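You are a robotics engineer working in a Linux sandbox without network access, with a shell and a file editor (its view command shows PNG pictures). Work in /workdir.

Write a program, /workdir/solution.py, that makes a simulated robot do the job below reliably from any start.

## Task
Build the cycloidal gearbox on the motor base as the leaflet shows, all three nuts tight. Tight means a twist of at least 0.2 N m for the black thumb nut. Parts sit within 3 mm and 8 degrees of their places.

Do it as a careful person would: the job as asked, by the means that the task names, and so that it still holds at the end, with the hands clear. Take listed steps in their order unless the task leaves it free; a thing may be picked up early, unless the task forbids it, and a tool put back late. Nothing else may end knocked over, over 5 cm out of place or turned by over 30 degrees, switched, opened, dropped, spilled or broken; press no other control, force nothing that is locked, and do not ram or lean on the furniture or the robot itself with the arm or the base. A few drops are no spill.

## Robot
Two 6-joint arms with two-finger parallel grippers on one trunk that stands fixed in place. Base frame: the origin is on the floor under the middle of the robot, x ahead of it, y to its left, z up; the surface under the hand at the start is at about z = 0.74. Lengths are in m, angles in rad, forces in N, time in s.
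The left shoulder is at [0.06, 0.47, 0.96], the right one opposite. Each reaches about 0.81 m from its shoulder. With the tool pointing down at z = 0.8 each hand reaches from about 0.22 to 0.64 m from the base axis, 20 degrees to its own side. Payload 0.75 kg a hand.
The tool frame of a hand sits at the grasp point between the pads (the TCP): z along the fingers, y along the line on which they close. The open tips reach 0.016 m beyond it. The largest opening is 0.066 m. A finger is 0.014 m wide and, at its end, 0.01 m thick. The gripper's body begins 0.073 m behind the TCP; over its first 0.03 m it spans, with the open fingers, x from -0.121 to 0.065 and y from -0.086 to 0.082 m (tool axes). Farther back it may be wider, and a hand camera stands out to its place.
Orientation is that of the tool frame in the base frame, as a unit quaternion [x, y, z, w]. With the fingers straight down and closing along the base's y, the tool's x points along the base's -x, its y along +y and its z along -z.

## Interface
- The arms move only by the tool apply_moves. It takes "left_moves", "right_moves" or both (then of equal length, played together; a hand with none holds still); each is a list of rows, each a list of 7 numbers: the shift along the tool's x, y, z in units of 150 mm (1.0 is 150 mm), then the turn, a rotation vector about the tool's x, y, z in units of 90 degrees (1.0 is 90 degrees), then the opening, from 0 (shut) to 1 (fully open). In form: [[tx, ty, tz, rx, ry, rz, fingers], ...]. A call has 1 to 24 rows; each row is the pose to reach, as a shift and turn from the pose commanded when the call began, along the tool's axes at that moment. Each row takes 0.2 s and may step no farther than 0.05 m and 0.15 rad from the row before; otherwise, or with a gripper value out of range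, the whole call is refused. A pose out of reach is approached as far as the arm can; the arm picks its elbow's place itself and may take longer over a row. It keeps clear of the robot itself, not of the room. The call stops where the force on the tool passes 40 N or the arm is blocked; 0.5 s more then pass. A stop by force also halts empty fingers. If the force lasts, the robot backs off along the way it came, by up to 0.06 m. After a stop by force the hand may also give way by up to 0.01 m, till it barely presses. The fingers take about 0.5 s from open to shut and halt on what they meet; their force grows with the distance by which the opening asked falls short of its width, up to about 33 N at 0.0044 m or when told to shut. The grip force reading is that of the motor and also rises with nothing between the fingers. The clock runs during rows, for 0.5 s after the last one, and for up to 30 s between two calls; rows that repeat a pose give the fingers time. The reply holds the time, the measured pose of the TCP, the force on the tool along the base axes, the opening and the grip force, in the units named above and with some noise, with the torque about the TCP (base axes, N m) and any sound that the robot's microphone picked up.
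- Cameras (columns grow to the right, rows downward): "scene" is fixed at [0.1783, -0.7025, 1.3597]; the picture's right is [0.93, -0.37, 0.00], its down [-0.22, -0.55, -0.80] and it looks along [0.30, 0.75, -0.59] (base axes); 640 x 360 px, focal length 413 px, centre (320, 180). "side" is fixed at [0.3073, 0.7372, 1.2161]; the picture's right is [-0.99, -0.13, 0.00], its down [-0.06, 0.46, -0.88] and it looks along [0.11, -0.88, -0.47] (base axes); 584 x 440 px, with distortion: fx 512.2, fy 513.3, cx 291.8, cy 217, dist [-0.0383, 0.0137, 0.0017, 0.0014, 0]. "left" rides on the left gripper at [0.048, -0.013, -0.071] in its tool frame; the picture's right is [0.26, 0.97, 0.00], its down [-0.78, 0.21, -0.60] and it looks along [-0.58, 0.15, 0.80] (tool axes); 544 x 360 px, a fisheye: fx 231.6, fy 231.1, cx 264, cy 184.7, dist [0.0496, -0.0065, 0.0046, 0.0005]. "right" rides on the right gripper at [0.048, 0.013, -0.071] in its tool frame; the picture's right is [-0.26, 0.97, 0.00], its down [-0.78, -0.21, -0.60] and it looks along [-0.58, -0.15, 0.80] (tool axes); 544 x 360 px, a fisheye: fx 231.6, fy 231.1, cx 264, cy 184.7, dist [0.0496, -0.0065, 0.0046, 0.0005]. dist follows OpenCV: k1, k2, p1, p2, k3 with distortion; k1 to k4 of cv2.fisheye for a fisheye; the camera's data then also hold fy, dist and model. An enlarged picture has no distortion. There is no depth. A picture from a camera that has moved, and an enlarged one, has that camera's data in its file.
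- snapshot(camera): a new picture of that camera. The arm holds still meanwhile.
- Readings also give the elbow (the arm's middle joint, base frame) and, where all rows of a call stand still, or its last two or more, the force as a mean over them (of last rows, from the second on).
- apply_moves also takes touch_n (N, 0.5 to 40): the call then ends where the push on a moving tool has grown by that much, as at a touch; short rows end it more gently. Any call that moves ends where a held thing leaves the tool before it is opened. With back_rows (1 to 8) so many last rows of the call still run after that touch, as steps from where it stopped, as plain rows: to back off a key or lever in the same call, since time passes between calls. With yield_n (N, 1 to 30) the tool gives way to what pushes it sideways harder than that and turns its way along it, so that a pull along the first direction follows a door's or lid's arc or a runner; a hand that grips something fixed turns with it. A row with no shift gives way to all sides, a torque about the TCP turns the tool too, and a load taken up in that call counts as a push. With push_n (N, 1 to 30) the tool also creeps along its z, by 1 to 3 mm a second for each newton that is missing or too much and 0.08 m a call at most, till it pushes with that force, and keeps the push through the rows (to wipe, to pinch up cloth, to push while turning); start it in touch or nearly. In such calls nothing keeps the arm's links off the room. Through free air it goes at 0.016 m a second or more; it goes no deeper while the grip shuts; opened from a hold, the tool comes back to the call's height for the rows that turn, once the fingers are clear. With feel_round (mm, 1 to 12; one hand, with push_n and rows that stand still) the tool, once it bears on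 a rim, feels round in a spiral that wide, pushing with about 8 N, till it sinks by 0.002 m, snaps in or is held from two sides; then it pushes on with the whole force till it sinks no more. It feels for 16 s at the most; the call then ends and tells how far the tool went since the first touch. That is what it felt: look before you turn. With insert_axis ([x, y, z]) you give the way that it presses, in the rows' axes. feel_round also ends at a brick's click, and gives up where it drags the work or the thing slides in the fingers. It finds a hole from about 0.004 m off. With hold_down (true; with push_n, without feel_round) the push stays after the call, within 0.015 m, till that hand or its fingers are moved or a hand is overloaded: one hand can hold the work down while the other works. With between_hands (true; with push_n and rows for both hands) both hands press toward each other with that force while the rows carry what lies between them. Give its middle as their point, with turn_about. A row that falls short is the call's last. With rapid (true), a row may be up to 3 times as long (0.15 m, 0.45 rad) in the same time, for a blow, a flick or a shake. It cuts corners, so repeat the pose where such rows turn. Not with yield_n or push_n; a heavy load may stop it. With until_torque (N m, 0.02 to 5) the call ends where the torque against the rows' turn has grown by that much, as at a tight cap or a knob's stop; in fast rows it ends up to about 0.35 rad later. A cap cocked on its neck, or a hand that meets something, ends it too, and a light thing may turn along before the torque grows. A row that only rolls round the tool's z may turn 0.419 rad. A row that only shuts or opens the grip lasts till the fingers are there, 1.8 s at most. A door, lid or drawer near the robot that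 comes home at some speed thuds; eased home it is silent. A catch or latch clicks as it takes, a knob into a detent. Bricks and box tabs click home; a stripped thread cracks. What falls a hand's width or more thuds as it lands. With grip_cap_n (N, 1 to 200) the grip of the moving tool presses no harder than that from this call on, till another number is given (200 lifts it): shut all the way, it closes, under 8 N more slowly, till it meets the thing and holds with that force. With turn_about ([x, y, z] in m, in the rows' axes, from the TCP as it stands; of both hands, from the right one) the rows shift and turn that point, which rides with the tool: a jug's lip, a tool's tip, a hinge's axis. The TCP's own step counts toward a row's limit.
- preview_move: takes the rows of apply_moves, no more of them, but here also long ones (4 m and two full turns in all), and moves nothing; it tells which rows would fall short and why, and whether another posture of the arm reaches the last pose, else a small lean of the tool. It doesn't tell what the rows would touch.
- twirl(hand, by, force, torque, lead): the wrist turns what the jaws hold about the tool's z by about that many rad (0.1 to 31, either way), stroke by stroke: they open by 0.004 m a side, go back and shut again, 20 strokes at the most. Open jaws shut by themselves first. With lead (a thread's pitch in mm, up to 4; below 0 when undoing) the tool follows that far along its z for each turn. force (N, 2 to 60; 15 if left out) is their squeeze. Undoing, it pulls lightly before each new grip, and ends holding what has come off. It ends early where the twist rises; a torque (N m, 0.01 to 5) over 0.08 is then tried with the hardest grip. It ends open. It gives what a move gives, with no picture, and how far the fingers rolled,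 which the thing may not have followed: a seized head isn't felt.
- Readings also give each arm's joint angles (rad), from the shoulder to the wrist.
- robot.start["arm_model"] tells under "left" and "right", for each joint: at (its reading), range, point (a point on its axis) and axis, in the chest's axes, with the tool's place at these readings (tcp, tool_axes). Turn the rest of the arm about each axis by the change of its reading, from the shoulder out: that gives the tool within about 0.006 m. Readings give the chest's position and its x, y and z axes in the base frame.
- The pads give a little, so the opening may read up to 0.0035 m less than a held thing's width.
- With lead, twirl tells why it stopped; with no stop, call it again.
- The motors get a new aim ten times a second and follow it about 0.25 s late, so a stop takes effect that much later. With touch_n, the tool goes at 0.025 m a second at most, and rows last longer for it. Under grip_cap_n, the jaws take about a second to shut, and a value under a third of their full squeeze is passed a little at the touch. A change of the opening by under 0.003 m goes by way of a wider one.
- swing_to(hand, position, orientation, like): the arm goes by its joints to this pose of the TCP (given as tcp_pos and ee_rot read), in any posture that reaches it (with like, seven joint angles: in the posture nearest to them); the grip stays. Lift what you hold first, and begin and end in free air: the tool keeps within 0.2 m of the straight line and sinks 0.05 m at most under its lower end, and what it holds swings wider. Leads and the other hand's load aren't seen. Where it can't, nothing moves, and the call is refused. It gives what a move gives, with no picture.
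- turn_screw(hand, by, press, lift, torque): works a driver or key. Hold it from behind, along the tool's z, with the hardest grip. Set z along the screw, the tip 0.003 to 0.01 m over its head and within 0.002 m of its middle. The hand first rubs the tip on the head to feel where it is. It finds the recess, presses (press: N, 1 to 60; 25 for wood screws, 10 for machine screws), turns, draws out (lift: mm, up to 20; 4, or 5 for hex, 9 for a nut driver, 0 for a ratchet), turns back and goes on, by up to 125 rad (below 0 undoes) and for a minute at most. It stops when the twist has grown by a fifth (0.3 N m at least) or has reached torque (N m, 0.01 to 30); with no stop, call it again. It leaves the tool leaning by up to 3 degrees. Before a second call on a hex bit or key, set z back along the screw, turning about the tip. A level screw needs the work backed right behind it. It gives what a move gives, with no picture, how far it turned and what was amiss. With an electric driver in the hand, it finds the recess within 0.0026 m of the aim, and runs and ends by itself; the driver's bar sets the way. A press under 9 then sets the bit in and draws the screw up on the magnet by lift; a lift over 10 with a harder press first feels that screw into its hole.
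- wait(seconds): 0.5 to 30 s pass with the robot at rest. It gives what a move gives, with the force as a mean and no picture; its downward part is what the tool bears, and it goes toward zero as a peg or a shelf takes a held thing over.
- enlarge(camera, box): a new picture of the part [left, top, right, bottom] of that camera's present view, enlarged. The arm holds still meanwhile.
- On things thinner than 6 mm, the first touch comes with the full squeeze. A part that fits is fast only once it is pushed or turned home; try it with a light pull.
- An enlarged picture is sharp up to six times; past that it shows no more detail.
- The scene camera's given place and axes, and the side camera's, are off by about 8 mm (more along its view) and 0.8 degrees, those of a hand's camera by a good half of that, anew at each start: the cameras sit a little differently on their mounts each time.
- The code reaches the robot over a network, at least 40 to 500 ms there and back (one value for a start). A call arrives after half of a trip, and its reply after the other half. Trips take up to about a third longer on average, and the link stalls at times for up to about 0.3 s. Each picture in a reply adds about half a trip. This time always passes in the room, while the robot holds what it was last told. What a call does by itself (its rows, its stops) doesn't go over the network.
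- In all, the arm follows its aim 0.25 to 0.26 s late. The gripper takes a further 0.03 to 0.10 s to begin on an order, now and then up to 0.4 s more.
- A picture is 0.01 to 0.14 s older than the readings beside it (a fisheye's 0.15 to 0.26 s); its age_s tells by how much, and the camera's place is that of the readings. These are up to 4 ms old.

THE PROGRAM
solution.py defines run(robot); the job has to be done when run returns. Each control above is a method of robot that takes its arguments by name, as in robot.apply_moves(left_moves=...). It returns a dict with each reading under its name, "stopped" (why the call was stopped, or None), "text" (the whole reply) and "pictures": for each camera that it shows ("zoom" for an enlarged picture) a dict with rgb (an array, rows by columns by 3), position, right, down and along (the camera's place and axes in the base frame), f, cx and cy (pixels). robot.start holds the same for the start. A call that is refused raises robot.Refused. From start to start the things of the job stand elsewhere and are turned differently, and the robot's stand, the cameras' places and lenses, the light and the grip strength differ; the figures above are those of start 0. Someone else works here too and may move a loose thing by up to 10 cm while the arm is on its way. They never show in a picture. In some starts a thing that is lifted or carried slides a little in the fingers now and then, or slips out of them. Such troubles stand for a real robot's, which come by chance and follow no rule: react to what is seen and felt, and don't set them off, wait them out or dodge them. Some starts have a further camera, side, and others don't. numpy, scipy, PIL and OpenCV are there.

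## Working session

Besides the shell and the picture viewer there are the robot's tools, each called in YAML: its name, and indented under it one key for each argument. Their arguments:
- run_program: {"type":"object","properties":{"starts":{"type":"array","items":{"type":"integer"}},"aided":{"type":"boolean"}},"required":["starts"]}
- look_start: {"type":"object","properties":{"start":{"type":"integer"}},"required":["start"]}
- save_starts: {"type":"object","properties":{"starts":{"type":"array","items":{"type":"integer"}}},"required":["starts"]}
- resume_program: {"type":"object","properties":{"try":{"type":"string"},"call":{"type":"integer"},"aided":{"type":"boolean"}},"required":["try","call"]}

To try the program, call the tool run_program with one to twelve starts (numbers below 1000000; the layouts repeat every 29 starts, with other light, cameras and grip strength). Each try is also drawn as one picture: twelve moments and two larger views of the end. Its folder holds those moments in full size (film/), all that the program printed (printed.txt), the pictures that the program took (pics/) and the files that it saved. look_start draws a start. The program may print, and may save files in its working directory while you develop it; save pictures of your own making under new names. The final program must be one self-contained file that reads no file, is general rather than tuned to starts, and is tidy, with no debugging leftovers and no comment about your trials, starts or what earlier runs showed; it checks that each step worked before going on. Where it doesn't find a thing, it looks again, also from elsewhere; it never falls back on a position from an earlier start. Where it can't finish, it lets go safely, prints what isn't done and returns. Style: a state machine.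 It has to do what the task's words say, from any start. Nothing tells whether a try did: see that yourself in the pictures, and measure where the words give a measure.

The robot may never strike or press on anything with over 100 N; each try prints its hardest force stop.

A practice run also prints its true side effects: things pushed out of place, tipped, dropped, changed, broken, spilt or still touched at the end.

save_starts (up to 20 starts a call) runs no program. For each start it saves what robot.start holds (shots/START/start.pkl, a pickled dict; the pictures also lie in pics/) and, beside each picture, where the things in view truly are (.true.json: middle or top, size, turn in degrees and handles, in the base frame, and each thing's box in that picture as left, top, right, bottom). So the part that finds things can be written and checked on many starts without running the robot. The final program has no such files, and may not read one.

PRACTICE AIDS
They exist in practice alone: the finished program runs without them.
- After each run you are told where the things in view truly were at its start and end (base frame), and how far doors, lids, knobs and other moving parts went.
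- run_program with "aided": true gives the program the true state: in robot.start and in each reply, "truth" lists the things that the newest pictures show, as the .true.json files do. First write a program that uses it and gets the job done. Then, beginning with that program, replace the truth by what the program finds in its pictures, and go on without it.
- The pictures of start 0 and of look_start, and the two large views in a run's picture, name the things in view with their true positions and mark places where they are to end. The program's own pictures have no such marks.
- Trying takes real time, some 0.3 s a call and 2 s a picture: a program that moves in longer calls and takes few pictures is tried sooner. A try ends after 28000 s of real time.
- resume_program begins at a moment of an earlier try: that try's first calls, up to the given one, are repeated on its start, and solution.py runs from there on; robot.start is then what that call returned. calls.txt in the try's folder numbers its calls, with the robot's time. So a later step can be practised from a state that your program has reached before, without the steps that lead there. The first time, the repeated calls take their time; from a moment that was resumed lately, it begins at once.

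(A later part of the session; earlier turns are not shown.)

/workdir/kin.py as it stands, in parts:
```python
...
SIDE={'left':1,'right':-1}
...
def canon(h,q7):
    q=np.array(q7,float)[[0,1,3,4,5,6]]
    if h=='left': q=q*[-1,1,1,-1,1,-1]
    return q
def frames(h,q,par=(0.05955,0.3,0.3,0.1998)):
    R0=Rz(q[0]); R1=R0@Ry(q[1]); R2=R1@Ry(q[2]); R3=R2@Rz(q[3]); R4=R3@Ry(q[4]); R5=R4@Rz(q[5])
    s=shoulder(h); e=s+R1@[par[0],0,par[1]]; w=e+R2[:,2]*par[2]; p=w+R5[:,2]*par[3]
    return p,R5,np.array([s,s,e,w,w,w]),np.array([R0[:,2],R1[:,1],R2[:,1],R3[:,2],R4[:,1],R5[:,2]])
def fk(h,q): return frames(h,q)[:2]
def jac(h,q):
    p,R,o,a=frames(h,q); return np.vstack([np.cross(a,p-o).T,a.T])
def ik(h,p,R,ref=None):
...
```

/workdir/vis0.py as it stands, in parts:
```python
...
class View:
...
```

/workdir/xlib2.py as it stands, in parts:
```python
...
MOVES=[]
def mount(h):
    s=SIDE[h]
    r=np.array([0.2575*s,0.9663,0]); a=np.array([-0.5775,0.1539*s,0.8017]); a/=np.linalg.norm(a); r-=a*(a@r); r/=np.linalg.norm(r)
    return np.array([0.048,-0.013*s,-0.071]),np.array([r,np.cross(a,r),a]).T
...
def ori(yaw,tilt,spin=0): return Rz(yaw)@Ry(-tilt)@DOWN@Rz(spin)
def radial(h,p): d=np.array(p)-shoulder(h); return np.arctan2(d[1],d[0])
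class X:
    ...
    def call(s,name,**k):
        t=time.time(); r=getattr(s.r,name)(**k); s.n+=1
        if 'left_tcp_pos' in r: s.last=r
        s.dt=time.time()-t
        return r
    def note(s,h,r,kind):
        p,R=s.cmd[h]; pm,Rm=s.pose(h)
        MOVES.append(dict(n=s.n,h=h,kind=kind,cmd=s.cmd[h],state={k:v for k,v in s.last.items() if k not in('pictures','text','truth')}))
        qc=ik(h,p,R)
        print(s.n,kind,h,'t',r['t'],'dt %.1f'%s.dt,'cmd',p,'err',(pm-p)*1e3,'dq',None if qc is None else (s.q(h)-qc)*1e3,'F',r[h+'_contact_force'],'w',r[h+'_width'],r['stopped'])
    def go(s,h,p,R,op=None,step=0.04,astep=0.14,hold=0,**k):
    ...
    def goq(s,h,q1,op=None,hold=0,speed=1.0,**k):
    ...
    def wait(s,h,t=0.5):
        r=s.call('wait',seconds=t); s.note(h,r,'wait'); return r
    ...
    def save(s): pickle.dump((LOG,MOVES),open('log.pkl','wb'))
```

View /workdir/pics/m.png

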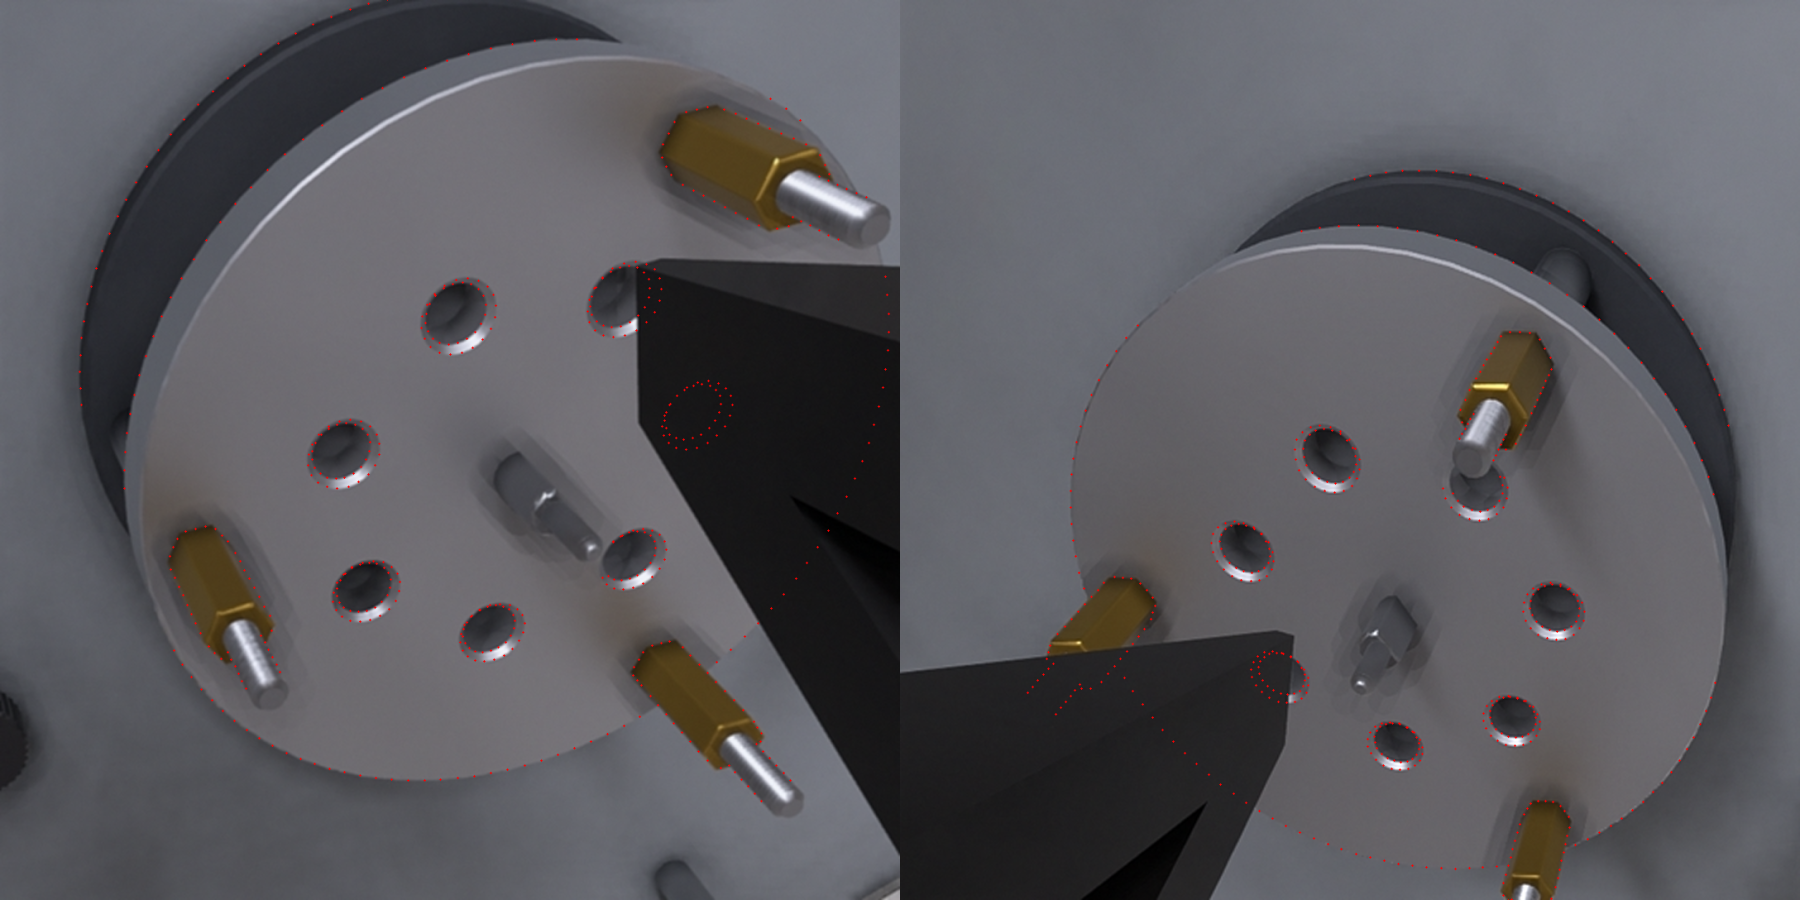

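```bash
cd /workdir; cat > t3.py <<'EOF'
from fit0 import *
from scipy.optimize import least_squares
exec(open('xlib2.py').read().split('class X')[0])
L,M=pickle.load(open('runs/005_start0/log.pkl','rb'))
PS,G=pickle.load(open('ps5.pkl','rb'))
B=np.array([0.405,-0.02,0.802])
D=[]
for l,(R,t,_) in zip(L,PS):
    v=View(l['pic']); h=l['cam']; tm,Rm=mount(h)
    Rt=v.R@Rm.T; pt=v.t-Rt@tm; q=ik(h,pt,Rt); qr=canon(h,l['state'][h+'_joint angles'])
    q+=2*np.pi*np.round((qr-q)/2/np.pi)
    qc=ik(h,*l['cmd'][h]); qc+=2*np.pi*np.round((qr-qc)/2/np.pi)
    D.append(dict(h=h,tag=l['tag'],q=q,qr=qr,qc=qc,Rc=R.T@v.R,tc=R.T@(v.t-t)+B,F=np.r_[l['state'][h+'_contact_force'],l['state'][h+'_ft_torque']]))
pickle.dump(D,open('D5.pkl','wb'))
def grav(h,q):
    p,R,o,a=frames(h,q); e=o[2]; w=o[3]
    ms=[(0.8,(o[1]+e)/2,2),(0.9,(e+w)/2,3),(0.9,w+0.09*R[:,2],6)]
    return np.array([sum(m*9.81*np.cross(c-o[j],[0,0,-1])@a[j] for m,c,k in ms if j<k) for j in range(6)])
def pred(h,d,x):
    p,R=fk(h,d['q']+x[:6]+x[6:12]*grav(h,d['q'])); tm,Rm=mount(h)
    return p+R@(tm+x[12:15]),R@Rot.from_rotvec(x[15:18]).as_matrix()@Rm
if __name__=='__main__':
  for h in SIDE:
    S=[d for d in D if d['h']==h]
    def res(x,S=S):
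        o=[]
        for d in S:
            t,R=pred(h,d,x); o.append(np.r_[(d['tc']-t-x[18:21]+d['Rc']@[0,0,0.1]-R@[0,0,0.1])*1e3,Rot.from_matrix(d['Rc']@R.T).as_rotvec()*100])
        return np.array(o)
    f=least_squares(lambda x:np.r_[res(x,[d for d in S if d['tag']=='cal']).ravel(),x[:12]*10,x[12:15]*100,x[15:18]*30,x[18:]*1000],np.zeros(21))
    print(h,'off',f.x[:6]*1e3,'comp',f.x[6:12]*1e3,'mount',f.x[12:18]*1e3,f.x[18:]*1e3)
    r=res(f.x); print(r.std(0))
    for d,rr in zip(S,r):
        t,R=pred(h,d,f.x); tm,Rm=mount(h)
        Rt=d['Rc']@Rm.T@Rot.from_rotvec(f.x[15:18]).as_matrix().T; pt=d['tc']-f.x[18:]-Rt@(tm+f.x[12:15]); qt=ik(h,pt,Rt)
        e=(qt-d['q']-f.x[:6]-f.x[6:12]*grav(h,d['q'])+np.pi)%(2*np.pi)-np.pi
        print(d['tag'].ljust(6),np.round(rr,2),np.round(e*1e3,1),np.round((d['q']-d['qc'])*1e3),np.round(d['q'],1))
EOF
python3 t3.py | sed 's/  */ /g'
```

```text
left off [ 20.7028 12.6884 13.9323 -28.82 37.8251 91.2582] comp [ 0. -0.6413 -4.6441 -24.1409 0.6184 0. ] mount [ 2.8415 -1.9324 -10.1502 4.1486 7.7389 10.76 ] [ 2.088 -0.3684 0.3073]
[0.2603 0.446 0.3474 0.1939 0.2861 0.1191]
cal [-0.24 0.27 -0.26 0.07 -0.19 0.09] [-0.8 -2.1 4.6 2.1 -3.2 -1.8] [ 8. 1. -6. 7. 7. 2.] [-0.9 0.6 1. -0. 1.4 0.3]
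cal [-0.31 -0.98 -0.12 0.11 0.1 -0.03] [-1.4 4.2 -7.5 -0.1 4.9 -0.9] [ 0. -6. -3. 6. 6. -1.] [-1. 0.8 1. 0.1 1.2 -0.5]
cal [ 0.93 0.97 0.37 -0.07 0.24 -0.33] [ 6.1 -0.7 -0.6 -8.4 4.2 14.1] [ -5. 14. -5. 19. 10. -18.] [-1. 0. 2.1 -0.2 0.6 -0.2]
cal [ 0.14 -0.18 -0.05 -0.03 0.46 -0.15] [ 1.5 3.4 -6.1 -4.4 5.7 3.3] [-3. -3. -0. 7. 3. -5.] [-0.9 0.7 1. -0.1 1.1 1.1]
hys0+1 [ 0.16 -0.09 -0.3 -0.1 0.42 -0.14] [ 1.6 2.7 -3.9 -4.7 3.4 3.6] [ 1. -3. 1. 9. 4. -3.] [-0.9 0.7 1. -0.1 1.1 1.1]
hys0-1 [ 0.02 -0.06 -0.19 -0.05 0.48 -0.12] [ 1.5 2.7 -4.3 -4.7 4.6 3.2] [-5. -2. 5. 10. -1. -3.] [-0.9 0.7 1. -0.1 1.1 1.1]
hys1+1 [-0.02 -0.17 -0.32 -0.07 0.26 -0.09] [ 0.7 1.8 -2.2 -2.8 1.7 2. ] [-1. 37. 5. 6. -3. 1.] [-0.9 0.7 1. -0.1 1.1 1.1]
hys1-1 [ 0.29 -0.22 -0.3 -0.07 0.41 -0.11] [ 1.5 3.6 -5.6 -4.3 4.3 3.1] [ 0. -3. 5. 7. -3. 4.] [-0.9 0.7 1. -0.1 1.1 1.1]
hys2+1 [ 0.06 -0.13 -0.17 -0.07 0.43 -0.19] [ 1.4 2.8 -4.5 -4.5 4.3 3.8] [ 0. 2. -6. 8. 7. 3.] [-0.9 0.7 1. -0.1 1.1 1.1]
hys2-1 [ 0.05 -0.12 -0.17 -0.04 0.44 -0.12] [ 1.3 2.8 -4.6 -4.3 4.6 3. ] [-1. 3. -9. 8. 4. 4.] [-0.9 0.7 1. -0.1 1.1 1.1]
hys3+1 [ 0.02 -0.13 -0.19 -0.05 0.43 -0.15] [ 1.3 2.7 -4.4 -4.4 4.3 3.3] [-1. 3. 0. 14. -0. -1.] [-0.9 0.7 1. -0.1 1.1 1.1]
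hys3-1 [-0.06 0.02 -0.33 -0.04 0.39 -0.1 ] [ 1.2 2. -2.5 -3.9 3. 2.7] [-1. 4. -5. 7. 6. -6.] [-0.9 0.7 1. -0.1 1.1 1.1]
hys4+1 [-0.02 0.03 -0.25 0. 0.47 -0.17] [ 1.5 2.7 -4.2 -4.4 4.9 3.5] [-2. 4. -3. 8. 7. -4.] [-0.9 0.7 1. -0.1 1.1 1.1]
hys4-1 [ 0.5 -0.61 -0.03 -0.33 0.26 -0.14] [ 1.6 3. -4.8 -5. 1.3 3.8] [-2. 4. -3. 10. -3. -6.] [-0.9 0.7 1. -0.1 1.1 1.1]
hys5+1 [ 0.31 -0.18 -0.18 -0.01 0.46 -0.14] [ 1.7 4.1 -7. -4.4 6.1 3.3] [-2. 3. -2. 8. 2. 1.] [-0.9 0.7 1. -0.1 1.1 1.1]
hys5-1 [ 0.05 0. -0.16 -0.06 0.4 -0.12] [ 1.4 2.2 -3.5 -4.2 3.7 3.1] [-2. 5. -3. 7. 2. -1.] [-0.9 0.7 1. -0.1 1.1 1.1]
cal [ 0.49 -0.01 0.25 -0.01 -0.05 -0.02] [ 0.5 1. -2.7 0.3 1.3 0.6] [-5. -5. 7. 3. -0. -4.] [-0.9 0.7 1. -0. 1.4 1.2]
cal [-0.01 -0.68 -0.08 -0.02 0.24 -0.13] [-0. 4.6 -8.4 -2.2 5.2 1.3] [ -1. 7. -21. 4. 21. 4.] [-0.9 0.8 0.8 0. 1.3 1. ]
cal [-0.07 0.03 -0.3 0.04 0.01 -0.26] [ 0.2 0.8 -0.3 -0.8 0.7 3.2] [ -2. 25. -13. 16. 15. -8.] [-0.8 0.4 1.6 -0.3 0.8 1.3]
cal [ 0.04 -1.14 0.82 0.53 1.08 0.03] [ 0.9 25.9 -53.9 -5.8 38.5 -0.4] [ 3. 7. -21. 2. 17. 7.] [-1. 0.9 0.6 0. 1.4 -0.8]
cal [ 0.02 -0.13 -0.41 0.19 -0.13 0.07] [-1.1 1. -0.4 2.6 -0.1 -2.2] [ -2. 35. -19. 11. 15. -5.] [-0.9 0.5 1.2 -0. 1.2 -0.2]
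hys0+1 [ 0.19 0.06 -0.65 0.22 -0.1 0.07] [-0.6 1.3 -0.2 2.5 -0.2 -1.7] [ 3. 33. -18. 9. 11. 0.] [-0.9 0.5 1.2 -0. 1.2 -0.2]
hys0-1 [ 0.09 0.23 -0.53 0.23 -0.1 0.1 ] [-0.5 0.6 0.5 2.6 -0.1 -1.9] [ -0. 33. -19. 4. 12. 3.] [-0.9 0.5 1.2 -0. 1.2 -0.2]
hys1+1 [ 0.14 0.28 -0.47 0.18 -0.1 0.11] [-0.3 0.3 1. 2.2 -0.7 -1.7] [ -1. 31. -15. 6. 13. 2.] [-0.9 0.5 1.3 -0. 1.2 -0.2]
hys1-1 [-0.22 0.25 -0.56 0.25 -0.1 0.07] [-1.1 -0.1 1.8 2.8 -0.6 -2.1] [ 0. -9. -8. 4. 8. 3.] [-0.9 0.4 1.3 -0. 1.2 -0.2]
hys2+1 [ 0.13 0.13 -0.67 0.21 -0.09 0.06] [-0.5 0.9 0.6 2.3 -0.5 -1.4] [-0. -3. -4. 4. 7. 3.] [-0.9 0.4 1.3 -0. 1.2 -0.2]
hys2-1 [-0.02 0.16 -0.43 0.26 -0.11 0.13] [-1. 0.5 0.3 3. 0.3 -2.7] [ -0. 3. -12. 3. 4. 3.] [-0.9 0.4 1.3 -0. 1.2 -0.2]
hys3+1 [ 0.09 0.21 -0.66 0.24 -0.07 0.09] [-0.5 0.8 0.6 2.4 -0.2 -1.7] [-0. 3. -8. 7. 2. 2.] [-0.9 0.4 1.3 -0. 1.2 -0.2]
hys3-1 [ 0.24 0.42 -0.35 0.22 -0.11 0.07] [-0. 0.2 0.6 2.5 0.1 -1.1] [-1. 3. -6. -0. 3. -1.] [-0.9 0.4 1.3 -0. 1.2 -0.2]
hys4+1 [ 0.2 0.48 -0.32 0.18 -0.1 0.06] [ 0.1 -0.3 1.4 2. -0.4 -0.7] [-1. 4. -7. 4. 5. -1.] [-0.9 0.4 1.3 -0. 1.2 -0.2]
hys4-1 [ 0.15 0.35 -0.22 0.2 -0.14 0.11] [-0.3 -0.1 0.7 2.7 -0.1 -1.8] [-1. 4. -6. 5. -5. -1.] [-0.9 0.4 1.3 -0. 1.2 -0.2]
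hys5+1 [-0.01 0.12 -0.62 0.25 -0.11 0.08] [-0.9 0.7 0.7 2.8 -0.3 -2.1] [ 0. 4. -5. 4. -0. 7.] [-0.9 0.4 1.3 -0. 1.2 -0.2]
hys5-1 [-0.05 0.3 -0.16 0.26 -0.17 0.14] [-1. -0.3 0.9 3.4 0.2 -2.9] [ 0. 4. -5. 4. 4. -1.] [-0.9 0.4 1.3 -0. 1.2 -0.2]
cal [-0.22 0.33 -0.25 -0.23 0.06 0.03] [ 0.7 -2.5 5.6 -2.1 -4.6 1. ] [ 1. -2. -5. 9. 10. -9.] [-1. 0.7 1.1 -0. 1.1 0.9]
cal [ 0.02 0.58 -0. 0.17 -0.46 0.04] [-1.2 -3.5 6.1 4.7 -3.7 -1.6] [ 1. -3. -4. 8. 4. 5.] [-1. 0.7 0.9 0. 1.6 0.2]
cal [-0.16 0.11 -0.55 -0.11 0.16 -0.14] [ 0.8 0.4 1.5 -3.2 -1.1 3.5] [ -3. 37. -11. 17. 7. -12.] [-0.9 0.6 1.2 -0.2 0.9 1.2]
cal [ 1.05 0.89 -0.3 -0.21 -0.2 0.03] [ 3.4 -1.5 3.4 0.1 -4.9 2.8] [-6. 23. -4. 4. -6. -8.] [-0.9 0.1 1.7 0.1 1.2 0.1]
cal [-0.04 -0.6 -0.56 -0.1 0.47 -0.14] [ 0.8 4.1 -5.6 -5.1 4.3 3. ] [ 1. -10. 3. 7. 11. 2.] [-0.9 0.7 1.1 -0.1 1. 0.9]
cal [-0.24 -0.14 0.12 0.33 -0.19 0.06] [-1.7 3.3 -6.7 3.6 5. -1.5] [ 0. -4. 2. 7. -3. 6.] [-1. 0.8 0.5 0. 1.7 -0.7]
cal [ 0.1 0.15 0.04 0.04 0.29 -0.15] [ 1.1 1.8 -3.4 -2.3 4.2 2.5] [ -1. 40. -13. 7. 8. 0.] [-0.9 0.8 1. -0.1 1.2 1.2]
cal [ 0.26 0.26 0.23 -0.32 0.37 0.19] [ 2.5 -1.4 0.9 -6. -1.5 3.1] [ 3. 28. -0. 8. 3. 0.] [-1.1 0.4 1.6 0.3 0.8 -0.8]
cal [-0.13 -0.46 -0.31 -0.18 0.13 -0.14] [ 0.1 1.1 -0.8 -2.6 -0.8 2.1] [-3. -4. -2. 13. 2. -6.] [-0.9 0.8 1. 0. 1.1 1. ]
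cal [-0.01 -0.17 0.69 0.4 0.28 0.08] [ 0. 8.6 -18.6 -0.5 14.9 0. ] [ 2. 16. -0. 3. -1. 10.] [-1.1 0.7 0.7 0.1 1.6 -1.6]
cal [-0.12 -0.94 -0.05 0.42 0.02 -0.08] [-2.2 5. -9.7 3.7 7.8 -3.4] [ -1. 41. -12. 9. 5. -6.] [-0.9 0.7 1.1 -0.1 1.1 -0.2]
cal [ 0.27 0.83 0.75 -0. 0.21 -0.05] [ 2.3 -2.4 1. -3.1 2.5 4.2] [ -3. 34. -15. 9. 12. -9.] [-1.1 0.4 1.6 -0. 0.8 -0.4]
cal [ 0.31 0.63 0.28 -0.22 0.42 -0.11] [ 3.1 -0.9 0.9 -6.1 1.1 6. ] [ -6. -4. 4. 12. -3. -12.] [-1. 0.6 1.2 -0. 1. 1.5]
right off [-14.0545 0.9608 -9.3534 36.1976 16.5241 37.6886] comp [ 0. -0.1387 2.6468 1.048 -3.1954 0. ] mount [-3.6584 -5.3149 3.3565 -3.6249 -0.1905 6.4938] [ 0.5738 0.1268 -0.0642]
[0.1932 0.1809 0.2066 0.1632 0.1696 0.0647]
cal [-0.02 -0.11 0.19 0.07 -0.04 0.02] [-0.1 -1.1 1. 0. -0.8 -0.3] [-3. 25. -0. -2. -6. -2.] [ 1.1 0.3 1.5 -0.1 1.2 1.5]
cal [-0.05 0.22 0.39 -0.28 0.44 -0.18] [ -0.4 10.8 -22.1 2.1 16.1 2.1] [-1. -9. 12. 1. -5. 1.] [1. 0.9 0.6 0. 1.7 0.3]
cal [ 0.43 -0.13 0.08 -0.15 0.5 -0.15] [ -1.9 15.4 -29.9 3.4 18.7 1.4] [ -1. 53. -43. 0. 26. -6.] [0.9 0.9 0.4 0. 1.9 1.2]
cal [-0.09 0.12 -0. -0. 0.11 0.05] [-0.1 1. -1.8 0.9 1.6 -0.7] [ -4. 36. -16. 1. 12. 2.] [ 1. 0.8 0.9 0. 1.5 -0.5]
hys0+1 [-0.28 0.1 -0.15 0.05 0.1 0.06] [ 0.1 -0.1 0.7 1. -0.4 -0.7] [-1. 26. 9. 0. -6. -5.] [ 1. 0.8 0.9 0. 1.4 -0.5]
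hys0-1 [ 0.13 -0.2 0.29 0.03 0.17 0.11] [-1. 0.3 -1.4 1.5 2.1 -2.2] [ -6. 26. -17. -1. 10. -3.] [ 1. 0.8 0.9 0. 1.4 -0.5]
hys1+1 [ 0.04 -0.21 -0.01 0.11 -0.01 0.07] [-0.5 -1.7 3.2 0.6 -2.4 -1.4] [ 0. 32. -6. -1. 4. 2.] [ 1. 0.8 0.9 -0. 1.4 -0.5]
hys1-1 [ 0.01 -0.17 0.5 -0.07 0.25 0.08] [-0.8 1.2 -4. 1.6 4.9 -1.6] [ -1. 4. -14. 1. 5. 0.] [ 1. 0.8 0.9 0. 1.4 -0.5]
hys2+1 [-0.14 -0.15 0.1 -0.02 0.2 0.06] [-0.5 0.3 -1. 1.5 2. -1.3] [ -1. 8. -16. -1. 13. 0.] [ 1. 0.8 0.9 -0. 1.5 -0.5]
hys2-1 [ 0.02 -0.11 0.28 0.12 0.23 0.1 ] [-1.1 -0.1 -0.7 2.5 1.3 -2.4] [ -1. 8. -24. -2. 10. 0.] [ 1. 0.8 0.9 -0. 1.4 -0.5]
hys3+1 [-0.18 -0.04 0.47 -0.01 0.25 0.07] [-0.5 0.7 -3. 1.9 3.9 -1.3] [ -2. 9. -15. 2. 8. -3.] [ 1. 0.8 0.9 0. 1.4 -0.5]
hys3-1 [ 0.09 -0.1 0.23 0.1 0.21 0.04] [-1.1 0.1 -0.9 2.3 1.3 -1.7] [ -1. 8. -12. -5. 4. -2.] [ 1. 0.8 0.9 -0. 1.4 -0.5]
hys4+1 [-0.06 0.15 0.13 -0.05 0.14 0.03] [-0.1 1.6 -3.5 0.9 3.1 -0.4] [-2. 8. -7. 0. 6. -2.] [ 1. 0.8 0.9 0. 1.4 -0.5]
hys4-1 [-0.2 -0.19 0.26 0.1 0.25 0.11] [-0.9 -0.7 0.5 2.6 1. -2.4] [ -0. 10. -11. -1. -2. -2.] [ 1. 0.8 0.9 0. 1.4 -0.5]
hys5+1 [-0.27 0.18 0.26 -0.06 0.18 0.02] [ 0.2 1.4 -3.5 1.1 3.6 -0.1] [-0. 9. -2. -2. -1. 9.] [ 1. 0.8 0.9 -0. 1.4 -0.5]
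hys5-1 [-0.12 -0.08 0.03 -0.09 0.13 0. ] [-0.1 0.9 -1.8 0.5 2.4 -0.1] [-0. 9. -6. -1. 9. -7.] [ 1. 0.8 0.9 0. 1.4 -0.5]
cal [ 0.13 0.04 -0.11 0.05 0.25 0.14] [-1.8 1.1 -1.4 4.6 2. -5.5] [ 1. 19. -2. -2. 1. -3.] [0.9 0.1 2. 0.1 0.7 0.4]
cal [-0.21 0.31 -0.05 -0.16 -0.16 -0.09] [ 1.5 1.1 -1.9 -2.4 1.2 2.9] [-1. -7. 13. 3. -8. 4.] [ 1. 0.7 1. -0. 1.3 0.4]
cal [ 0.15 0.02 -0.13 -0.03 -0.15 0.03] [ 0.4 0. 0.4 -1.4 -1.2 0.5] [ 2. 32. -8. -1. -2. 1.] [ 0.9 0.5 1.4 -0. 1.2 -0.9]
cal [ 0.21 0.2 -0.32 0.23 0.08 0.04] [-0.9 0.5 0.4 2.3 -2. -1.8] [-0. -3. -5. -0. 7. 3.] [ 0.9 0.8 1. 0.1 1.3 -1. ]
cal [ 0.24 -0.16 0.1 0.25 0.03 -0.02] [-1.5 -1.3 1.7 2. -2.8 -1.6] [-3. 18. -3. 0. 1. -4.] [ 1.1 0.1 1.8 -0.2 0.8 1.2]
hys0+1 [ 0.13 -0.15 0.09 0.25 0.04 -0.04] [-1.2 -1.3 1.7 1.9 -2.6 -1. ] [ 2. 12. 5. 1. 0. -1.] [ 1.1 0.1 1.8 -0.2 0.8 1.2]
hys0-1 [ 0.2 -0.24 0.34 0.3 0.03 -0.03] [-1.6 -2. 1.8 2.3 -2.6 -1.6] [-5. 11. 6. -2. 1. -0.] [ 1.1 0.1 1.8 -0.2 0.8 1.2]
hys1+1 [ 0.3 -0.13 -0.06 0.31 -0. -0.02] [-1.6 -1.3 2.4 1.8 -4.2 -1.3] [-3. 12. 7. 1. 5. -6.] [ 1.1 0.1 1.8 -0.2 0.8 1.2]
hys1-1 [ 0.43 -0.21 0.31 0.31 0.01 -0.05] [-2. -1.5 1.5 2.2 -2.9 -1.7] [ -2. -19. 9. -1. -1. 1.] [ 1.1 0.1 1.8 -0.2 0.8 1.2]
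hys2+1 [ 0.28 -0.09 0.29 0.27 0.01 -0.02] [-1.4 -1.3 1.1 1.9 -2.4 -1.4] [ 3. -11. 6. -4. 7. 4.] [ 1.1 0.1 1.8 -0.2 0.8 1.2]
hys2-1 [ 0.11 -0.14 0.43 0.28 -0.09 -0.01] [-0.7 -2.1 2. 0.6 -2.9 -0.3] [ 2. -10. -10. -2. 7. 4.] [ 1.1 0.1 1.8 -0.2 0.8 1.2]
hys3+1 [ 0.28 0.21 0.42 0.29 -0.01 -0. ] [-1.1 -0.7 0.1 1.8 -2.2 -1.3] [ 2. -11. -2. 2. 4. 2.] [ 1.1 0.1 1.8 -0.2 0.8 1.2]
hys3-1 [ 0.02 -0.13 0.44 0.29 -0.07 0. ] [-0.6 -2.2 2.1 0.7 -2.9 -0.3] [ 0. -9. -2. -2. 1. -0.] [ 1.1 0.1 1.8 -0.2 0.8 1.2]
hys4+1 [ 0.34 -0.19 0.16 0.34 -0. 0. ] [-1.9 -1.7 2.4 2.4 -4. -2.1] [-0. -9. -1. 2. 6. -2.] [ 1.1 0.1 1.8 -0.2 0.8 1.2]
hys4-1 [ 0.24 0.11 0.26 0.35 -0.03 0. ] [-1.2 -1.2 1.4 1.8 -3.6 -1.1] [-1. -9. 0. -3. -0. 3.] [ 1.1 0.1 1.8 -0.2 0.8 1.2]
hys5+1 [ 0.21 -0.22 0.04 0.3 0. -0.05] [-1.4 -1.6 2.5 1.6 -3.7 -0.8] [-3. -8. -1. -3. -2. 6.] [ 1.1 0.1 1.8 -0.2 0.8 1.2]
hys5-1 [ 0.1 -0.27 0.3 0.26 0.01 -0.01] [-1.2 -2. 2.1 1.8 -2.5 -1.4] [-2. -8. 0. 1. -0. -8.] [ 1.1 0.1 1.8 -0.2 0.8 1.2]
cal [ 0.12 0.24 0.05 -0.2 0.34 0.04] [-0.5 3.7 -7.2 1.5 7.2 -1.1] [-3. 1. -9. 1. 8. -2.] [ 0.9 0.6 1.2 -0. 1.2 -0. ]
cal [-0.08 -0.05 0.29 0.02 -0.17 -0.01] [ 0.7 -1.2 0.9 -1.4 -0.7 1. ] [-4. 22. 3. -4. -7. -5.] [ 1.2 0.5 1.3 -0. 1.4 1.1]
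cal [-0.11 0.1 -0.17 0.04 0.21 -0.02] [-0.4 1.9 -3.1 1.9 2.2 -0.1] [ 2. -8. 14. -1. -10. 4.] [ 0.9 1. 0.6 -0. 1.6 -0.3]
cal [-0.14 -0.33 -0.05 0.03 -0.03 0.13] [-0.5 -1.1 1.9 0.6 -0.7 -2.2] [ -0. 29. -4. 3. 2. -12.] [ 0.8 0.2 1.6 0.2 1. -0.2]
cal [-0.08 -0.16 0.17 0.08 0.15 0.12] [-0.8 -0.6 0.6 1.8 0.4 -2.2] [-5. -1. -7. 4. 4. -5.] [ 1. 0.7 1. 0. 1.3 -0.7]
cal [ 0.34 -0.18 -0.14 0.1 -0.15 0.01] [-0.6 -0.7 1.7 -0.7 -2.7 -0.6] [ 0. 18. -1. -2. 5. -1.] [ 1. 0.2 1.7 -0. 1.1 0.2]
cal [0.04 0.01 0.03 0.01 0.07 0.07] [-0.3 0.4 -0.9 0.6 0.8 -1.1] [-1. -9. 7. 2. -1. -1.] [ 1. 0.7 1. 0. 1.4 -0.4]
cal [-0.14 -0.22 -0.04 0.04 -0.35 -0.03] [ 1.2 -2.7 4.6 -2.6 -4.1 1.7] [-9. 28. -5. 1. -2. -9.] [ 1. 0.5 1.2 -0. 1.5 0.5]
cal [-0.41 0.31 0.1 -0.1 -0.01 0. ] [ 1.2 0.5 -1.4 -0.9 1.5 1.5] [-4. -6. 13. 2. -4. -6.] [1. 0.7 1.1 0. 1.2 0.1]
cal [ 0.12 -0.28 -0.06 0.09 -0.11 0.02] [-0.4 -1.3 2.2 -0.4 -2.2 -0.6] [-5. 19. -1. -1. 5. -8.] [1. 0.3 1.7 0. 1.1 0.3]
cal [ 0.15 -0.16 0.07 0.19 0.17 0.05] [-1.4 -0.6 1. 2.6 -0.8 -2.4] [-1. -3. 1. 1. 1. 1.] [ 0.9 0.7 1. 0. 1.4 -1.2]
cal [ 0.05 -0.1 -0.35 -0.06 -0.3 0. ] [ 1. -1.1 3.3 -2.8 -3.4 1.2] [ 1. 29. -4. 3. -3. -6.] [ 0.9 0.5 1.1 -0. 1.4 0.4]
cal [-0.09 0.43 -0.12 -0.19 0.07 -0.06] [ 0.8 3.2 -5.3 -0.6 4.1 1.7] [-1. -3. 1. -1. 1. -7.] [ 0.9 0.7 1.1 -0. 1.3 1.7]
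```

```bash
cd /workdir; cat > t4.py <<'EOF'
from t3 import *
import sys
rows=[]
for m in M:
    h=m['h']; s=m['state']; qr=canon(h,s[h+'_joint angles']); qc=ik(h,*m['cmd']); qc+=2*np.pi*np.round((qr-qc)/2/np.pi)
    tau=jac(h,qr).T@np.r_[s[h+'_contact_force'],s[h+'_ft_torque']]
    rows.append((h,m['kind'],qr-qc,tau,grav(h,qr),qr))
    if 6<m['n']<50: print(m['n'],np.round((qr-qc)*1e3),np.round(tau,2),np.round(grav(h,qr),1))
for h in SIDE:
    A=np.array([r[2] for r in rows if r[0]==h]); T=np.array([r[3] for r in rows if r[0]==h]); Gv=np.array([r[4] for r in rows if r[0]==h])
    for j in range(6):
        X=np.c_[A[:,j],Gv[:,j],np.ones(len(A))]; c=np.linalg.lstsq(X,T[:,j],rcond=None)[0]
        print(h,j,c,'res',(T[:,j]-X@c).std(),'sd',T[:,j].std(),T[:,j].min(),T[:,j].max())
EOF
python3 t4.py | sed 's/  */ /g'
```

```text
8 [ 0. 53. -43. 1. 27. -4.] [ 0.31 2. 1.17 -0.02 0.14 -0.01] [ 0. 9.7 3.8 -0. -0.1 -0. ]
9 [ 0. 53. -43. 1. 27. -4.] [-0.1 1.63 0.1 -0.13 -1.12 0.04] [ 0. 9.7 3.8 -0. -0.1 -0. ]
11 [ -3. 35. -14. 2. 11. 5.] [-0.84 -1.75 -5.09 -0.29 -4.11 0.03] [ 0. 9.5 3.9 -0. -0. 0. ]
12 [ -3. 35. -14. 2. 11. 5.] [ 0.32 -1.16 -4.24 0.11 -3.55 0.03] [ 0. 9.5 3.9 -0. -0. 0. ]
14 [-2. 28. 5. 2. -4. 1.] [ 0.24 -1.98 -5.39 0.01 -4.18 -0.03] [ 0. 9.5 3.9 -0. -0. 0. ]
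15 [ 1. 25. 11. 2. -6. -2.] [-0.05 0.46 -1.64 -0.04 -1.92 0.03] [ 0. 9.5 3.9 -0. -0. -0. ]
17 [-0. 23. -5. 4. 8. -4.] [-0.02 2.39 3.09 -0.02 1.7 0.02] [ 0. 9.5 3.9 -0. -0. -0. ]
18 [ -5. 25. -16. 1. 10. -1.] [-0.08 2.61 3.53 -0.04 2. 0.01] [ 0. 9.5 3.9 -0. -0. -0. ]
20 [ 2. -1. -17. 1. 10. 3.] [-0.07 0.36 2.18 -0.11 1.98 -0.04] [ 0. 9.6 3.9 -0. -0. -0. ]
21 [ 2. 30. -3. 1. 3. 3.] [ 0.17 -1.23 -5.05 0.14 -4.24 0.02] [ 0. 9.5 3.9 -0. -0. 0. ]
23 [ 1. 45. -7. 2. 6. 3.] [0.38 3.3 2.22 0.07 0.35 0.04] [ 0. 9.4 4. -0. 0. -0. ]
24 [ 1. 0. -10. 2. 3. 3.] [-0.29 0.24 1.45 -0.15 1.27 -0.03] [ 0. 9.4 4. -0. 0. -0. ]
26 [ 1. 4. -34. 2. 11. 3.] [ 0.25 -1.61 -1.7 0.1 -0.92 0.02] [ 0. 9.4 3.9 -0. -0. -0. ]
27 [ 1. 6. -12. 1. 11. 3.] [ 0.37 2.22 4.61 0.07 3.47 -0.01] [ 0. 9.5 3.9 -0. 0. -0. ]
29 [ 1. 6. -13. -1. 11. 3.] [-0.22 1.92 4.57 -0.07 3.59 0. ] [0. 9.5 4. 0. 0. 0. ]
30 [ 1. 6. -21. 1. 8. 3.] [ 0.59 -2.66 -2.81 0.19 -1.35 -0.02] [ 0. 9.5 4. -0. 0. -0. ]
32 [ 1. 6. -12. -4. 4. 1.] [-0.17 -1.76 -2.28 -0.06 -1.33 0. ] [ 0. 9.5 4. -0. 0. -0. ]
33 [ 1. 6. -10. 4. 6. -1.] [ 0.12 -1.62 -2.26 0.09 -1.28 -0.03] [ 0. 9.5 3.9 -0. 0. 0. ]
35 [ 1. 6. -10. 5. 8. -1.] [ 0.16 -0.33 -0.33 0.12 -0.12 -0. ] [ 0. 9.5 3.9 0. 0. -0. ]
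36 [ 1. 6. -9. -3. 3. 1.] [-0.06 -2.53 -3.38 -0.15 -1.89 -0.03] [ 0. 9.5 3.9 0. 0. -0. ]
38 [ 1. 6. -9. -3. 0. 1.] [ 0.18 -0.45 -0.27 -0.01 -0.13 -0.03] [ 0. 9.4 3.9 0. -0. -0. ]
39 [ 1. 6. -5. 2. 4. 1.] [ 0.06 -1.46 -2.21 -0.06 -1.3 -0.02] [ 0. 9.5 3.9 -0. 0. 0. ]
41 [ 1. 7. -7. 1. 16. 1.] [0.23 2.53 4.43 0.16 3.2 0.01] [ 0. 9.5 4. -0. 0. 0. ]
42 [ 2. 7. -7. 1. -4. 1.] [ 0.34 -0.97 -0.82 0.17 -0.43 0.01] [ 0. 9.5 4. -0. 0. 0. ]
44 [ 2. 7. -7. 1. 4. -0.] [ 0.19 1.6 2.9 0. 1.94 -0.01] [ 0. 9.5 3.9 -0. 0. 0. ]
45 [ 2. 7. 0. 1. -3. 12.] [-0.19 -0.25 -0.88 -0.01 -0.73 0.01] [ 0. 9.5 3.9 -0. 0. -0. ]
47 [2. 7. 0. 1. 1. 6.] [ 0.06 1.52 2.4 -0.01 1.44 0.02] [ 0. 9.4 3.9 -0. -0. 0. ]
48 [ 2. 7. -2. 1. 6. -6.] [-0.24 2.37 3.99 -0.03 2.59 -0.03] [ 0. 9.4 3.9 -0. -0. -0. ]
left 0 [16.164 0. -0.0033] res 0.35409498510144466 sd 0.3565734817172229 -1.1591095211851397 0.699176519665485
left 1 [-1.1507 0.1522 -0.993 ] res 1.1201654300169488 sd 1.1363265291717042 -2.097171848635064 2.5391631616041845
left 2 [128.6171 8.6706 -33.8374] res 2.4943502225835292 sd 2.8202103958067717 -4.702941494449011 4.586638283286547
left 3 [ 6.6193 -0.6524 -0.0352] res 0.10724474766686364 sd 0.11183774450869781 -0.24971398975503248 0.2942313505263804
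left 4 [11.3337 -6.9777 1.4001] res 1.990713186272126 sd 2.0333516029410266 -3.6310840116710135 3.96690658070535
left 5 [1.0706 0. 0.0058] res 0.03204081124001809 sd 0.032630017270126536 -0.09660224377039098 0.08195225178035523
right 0 [27.9079 0. -0.001 ] res 0.3216194264522285 sd 0.329625753509725 -0.8410516734162721 0.7249965158190761
right 1 [-11.7319 0.3754 -2.645 ] res 1.3012312126478385 sd 1.4444328817584342 -2.659761156377263 3.297674843919733
right 2 [92.4145 -1.8019 7.2971] res 3.2367711947785285 sd 3.3759588164251766 -5.389042836988744 5.151543254045489
right 3 [ 8.1574 -0.2716 -0.0156] res 0.1169533677283191 sd 0.12147462782350728 -0.29409592523271005 0.3692669546731262
right 4 [-11.0148 -2.0345 0.2704] res 2.4012340061404673 sd 2.4207461629584195 -4.23914966545558 4.52436856035004
right 5 [ 3.7057 0. -0.0001] res 0.02902274348650435 sd 0.033576208478778354 -0.10221240800021998 0.08140936799061514
```

```bash
cd /workdir; cat kin.py xlib2.py > solution.py; cat >> solution.py <<'EOF'
def run(robot):
    x=X(robot); h='right'
    x.goq('left',ik('left',np.array([0.30,0.38,1.05]),ori(-0.3,0)))
    p=np.array([0.40,-0.06,0.90]); a=radial(h,p); R=ori(a,0.25); q=ik(h,p,R); print(q)
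    x.goq(h,q)
    def mark(s): MOVES.append(dict(mark=s)); print(s)
    for j in (1,2,4,0,3,5):
        mark('joint %d'%j)
        st=[0,0.01,0.01,0.005,0.005,0.005][j] if j else 0.003
        for k in [1,2,3,4,5,6,5,4,3,2,1,0,-1,-2,-3,-4,-3,-2,-1,0]:
            d=np.zeros(6); d[j]=k*st
            x.goq(h,q+d)
    mark('hold')
    for k in range(4): x.goq(h,q)
    x.wait(h,5)
    mark('z')
    for k in list(range(1,12))+list(range(10,-8,-1))+list(range(-6,1)): x.go(h,p+[0,0,-0.003*k],R)
    mark('rep')
    for k in range(3):
        x.go(h,p+[0.02*k,-0.02,0.06],R); x.go(h,p+[0,0,0.04],R); x.go(h,p,R,step=0.01)
    mark('swing')
    r=x.call('swing_to',hand=h,position=list(p+[0,0,0.01]),orientation=list(Rot.from_matrix(R).as_quat())); x.cmd[h]=(p+[0,0,0.01],R); x.note(h,r,'swing'); print(r['text'])
    x.go(h,p+[0,0,0.01],R)
    r=x.call('preview_move',right_moves=[[0,0,0,0,0,0,1]]); print(r)
    r=x.call('preview_move',right_moves=[[-3,0,0,0,0,0,1]]); print(r)
    x.save()
EOF
```

```text
(no output)
```

run_program:
  starts: [0]
  aided: true

```text
start 0: the program ran to its end; ended at 151 s after 176 calls; force stops 0; side effects: none; picture: runs/006_start0/film.png
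truly, at the start (base frame, m): brass cam middle [0.54, 0.023, 0.751], turned -177.0 degrees; steel roller middle [0.558, 0.071, 0.758], turned 154.0 degrees; steel roller middle [0.594, -0.047, 0.758], turned -143.0 degrees; steel roller middle [0.372, 0.137, 0.758], turned 85.0 degrees; steel roller middle [0.263, 0.263, 0.758], turned 33.0 degrees; steel roller middle [0.471, 0.227, 0.758], turned -117.0 degrees; steel roller middle [0.456, 0.162, 0.758], turned 78.0 degrees; steel roller middle [0.307, -0.178, 0.758], turned 161.0 degrees; green lobed disc middle [0.571, 0.144, 0.751], turned 97.0 degrees; purple output flange middle [0.585, 0.218, 0.768], turned 169.0 degrees; clear cover middle [0.553, -0.266, 0.75], turned -169.0 degrees; black thumb nut middle [0.274, -0.278, 0.748], turned -58.0 degrees; black thumb nut middle [0.232, -0.179, 0.748], turned 15.0 degrees; black thumb nut middle [0.407, -0.147, 0.748], turned 166.0 degrees; roller holder middle [0.29, 0.17, 0.749], turned -90.0 degrees; motor base middle [0.405, -0.02, 0.795], turned -90.0 degrees
truly, at the end (base frame, m): brass cam middle [0.54, 0.023, 0.751], turned -177.0 degrees; steel roller middle [0.558, 0.071, 0.758], turned 154.0 degrees; steel roller middle [0.594, -0.047, 0.758], turned -143.0 degrees; steel roller middle [0.372, 0.137, 0.758], turned 85.0 degrees; steel roller middle [0.263, 0.263, 0.758], turned 33.0 degrees; steel roller middle [0.471, 0.227, 0.758], turned -117.0 degrees; steel roller middle [0.456, 0.162, 0.758], turned 78.0 degrees; steel roller middle [0.307, -0.178, 0.758], turned 161.0 degrees; green lobed disc middle [0.571, 0.144, 0.751], turned 97.0 degrees; purple output flange middle [0.585, 0.218, 0.768], turned 169.0 degrees; clear cover middle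 [0.553, -0.266, 0.75], turned -169.0 degrees; black thumb nut middle [0.274, -0.278, 0.748], turned -58.0 degrees; black thumb nut middle [0.232, -0.179, 0.748], turned 15.0 degrees; black thumb nut middle [0.407, -0.147, 0.748], turned 166.0 degrees; motor base middle [0.405, -0.02, 0.795], turned -90.0 degrees; roller holder middle [0.29, 0.17, 0.749], turned -90.0 degrees
st pose from here)', 'right hand would fall short': 'row 1 (row 1: the arm is stretched; short by 0.346 m and 0.0 rad; no clear posture reaches the last pose from here)', 'truth': [{'name': 'brass cam', 'centre': [0.54, 0.023, 0.751], 'size': [0.018, 0.018, 0.022], 'yaw': -177.0, 'tilt': 0, 'foot_top_z': [0.74, 0.762]}, {'name': 'steel roller', 'centre': [0.558, 0.071, 0.758], 'size': [0.01, 0.01, 0.037], 'yaw': 154.0, 'tilt': 0, 'foot_top_z': [0.74, 0.777]}, {'name': 'steel roller', 'centre': [0.594, -0.047, 0.758], 'size': [0.01, 0.01, 0.037], 'yaw': -143.0, 'tilt': 0, 'foot_top_z': [0.74, 0.777]}, {'name': 'steel roller', 'centre': [0.372, 0.137, 0.758], 'size': [0.01, 0.01, 0.037], 'yaw': 85.0, 'tilt': 0, 'foot_top_z': [0.74, 0.777]}, {'name': 'steel roller', 'centre': [0.263, 0.263, 0.758], 'size': [0.01, 0.01, 0.037], 'yaw': 33.0, 'tilt': 0, 'foot_top_z': [0.74, 0.777]}, {'name': 'steel roller', 'centre': [0.471, 0.227, 0.758], 'size': [0.01, 0.01, 0.037], 'yaw': -117.0, 'tilt': 0, 'foot_top_z': [0.74, 0.777]}, {'name': 'steel roller', 'centre': [0.456, 0.162, 0.758], 'size': [0.01, 0.01, 0.037], 'yaw': 78.0, 'tilt': 0, 'foot_top_z': [0.74, 0.777]}, {'name': 'steel roller', 'centre': [0.307, -0.178, 0.758], 'size': [0.01, 0.01, 0.037], 'yaw': 161.0, 'tilt': 0, 'foot_top_z': [0.74, 0.777]}, {'name': 'green lobed disc', 'centre': [0.571, 0.144, 0.751], 'size': [0.054, 0.059, 0.022], 'yaw': 97.0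, 'tilt': 0, 'foot_top_z': [0.74, 0.762]}, {'name': 'purple output flange', 'centre': [0.585, 0.218, 0.768], 'size': [0.046, 0.046, 0.056], 'yaw': 169.0, 'tilt': 0, 'foot_top_z': [0.74, 0.796]}, {'name': 'clear cover', 'centre': [0.553, -0.266, 0.75], 'size': [0.12, 0.11, 0.02], 'yaw': -169.0, 'tilt': 0, 'foot_top_z': [0.74, 0.76]}, {'name': 'black thumb nut', 'centre': [0.274, -0.278, 0.748], 'size': [0.026, 0.026, 0.017], 'yaw': -58.0, 'tilt': 0, 'foot_top_z': [0.74, 0.757]}, {'name': 'black thumb nut', 'centre': [0.232, -0.179, 0.748], 'size': [0.026, 0.026, 0.017], 'yaw': 15.0, 'tilt': 0, 'foot_top_z': [0.74, 0.757]}, {'name': 'black thumb nut', 'centre': [0.407, -0.147, 0.748], 'size': [0.026, 0.026, 0.017], 'yaw': 166.0, 'tilt': 0, 'foot_top_z': [0.74, 0.757]}, {'name': 'motor base', 'centre': [0.405, -0.02, 0.795], 'size': [0.136, 0.136, 0.111], 'yaw': -90.0, 'tilt': 0, 'foot_top_z': [0.74, 0.851]}, {'name': 'roller holder', 'centre': [0.29, 0.17, 0.749], 'size': [0.14, 0.072, 0.018], 'yaw': -90.0, 'tilt': 0, 'foot_top_z': [0.74, 0.758]}], 'pictures': {}}
```

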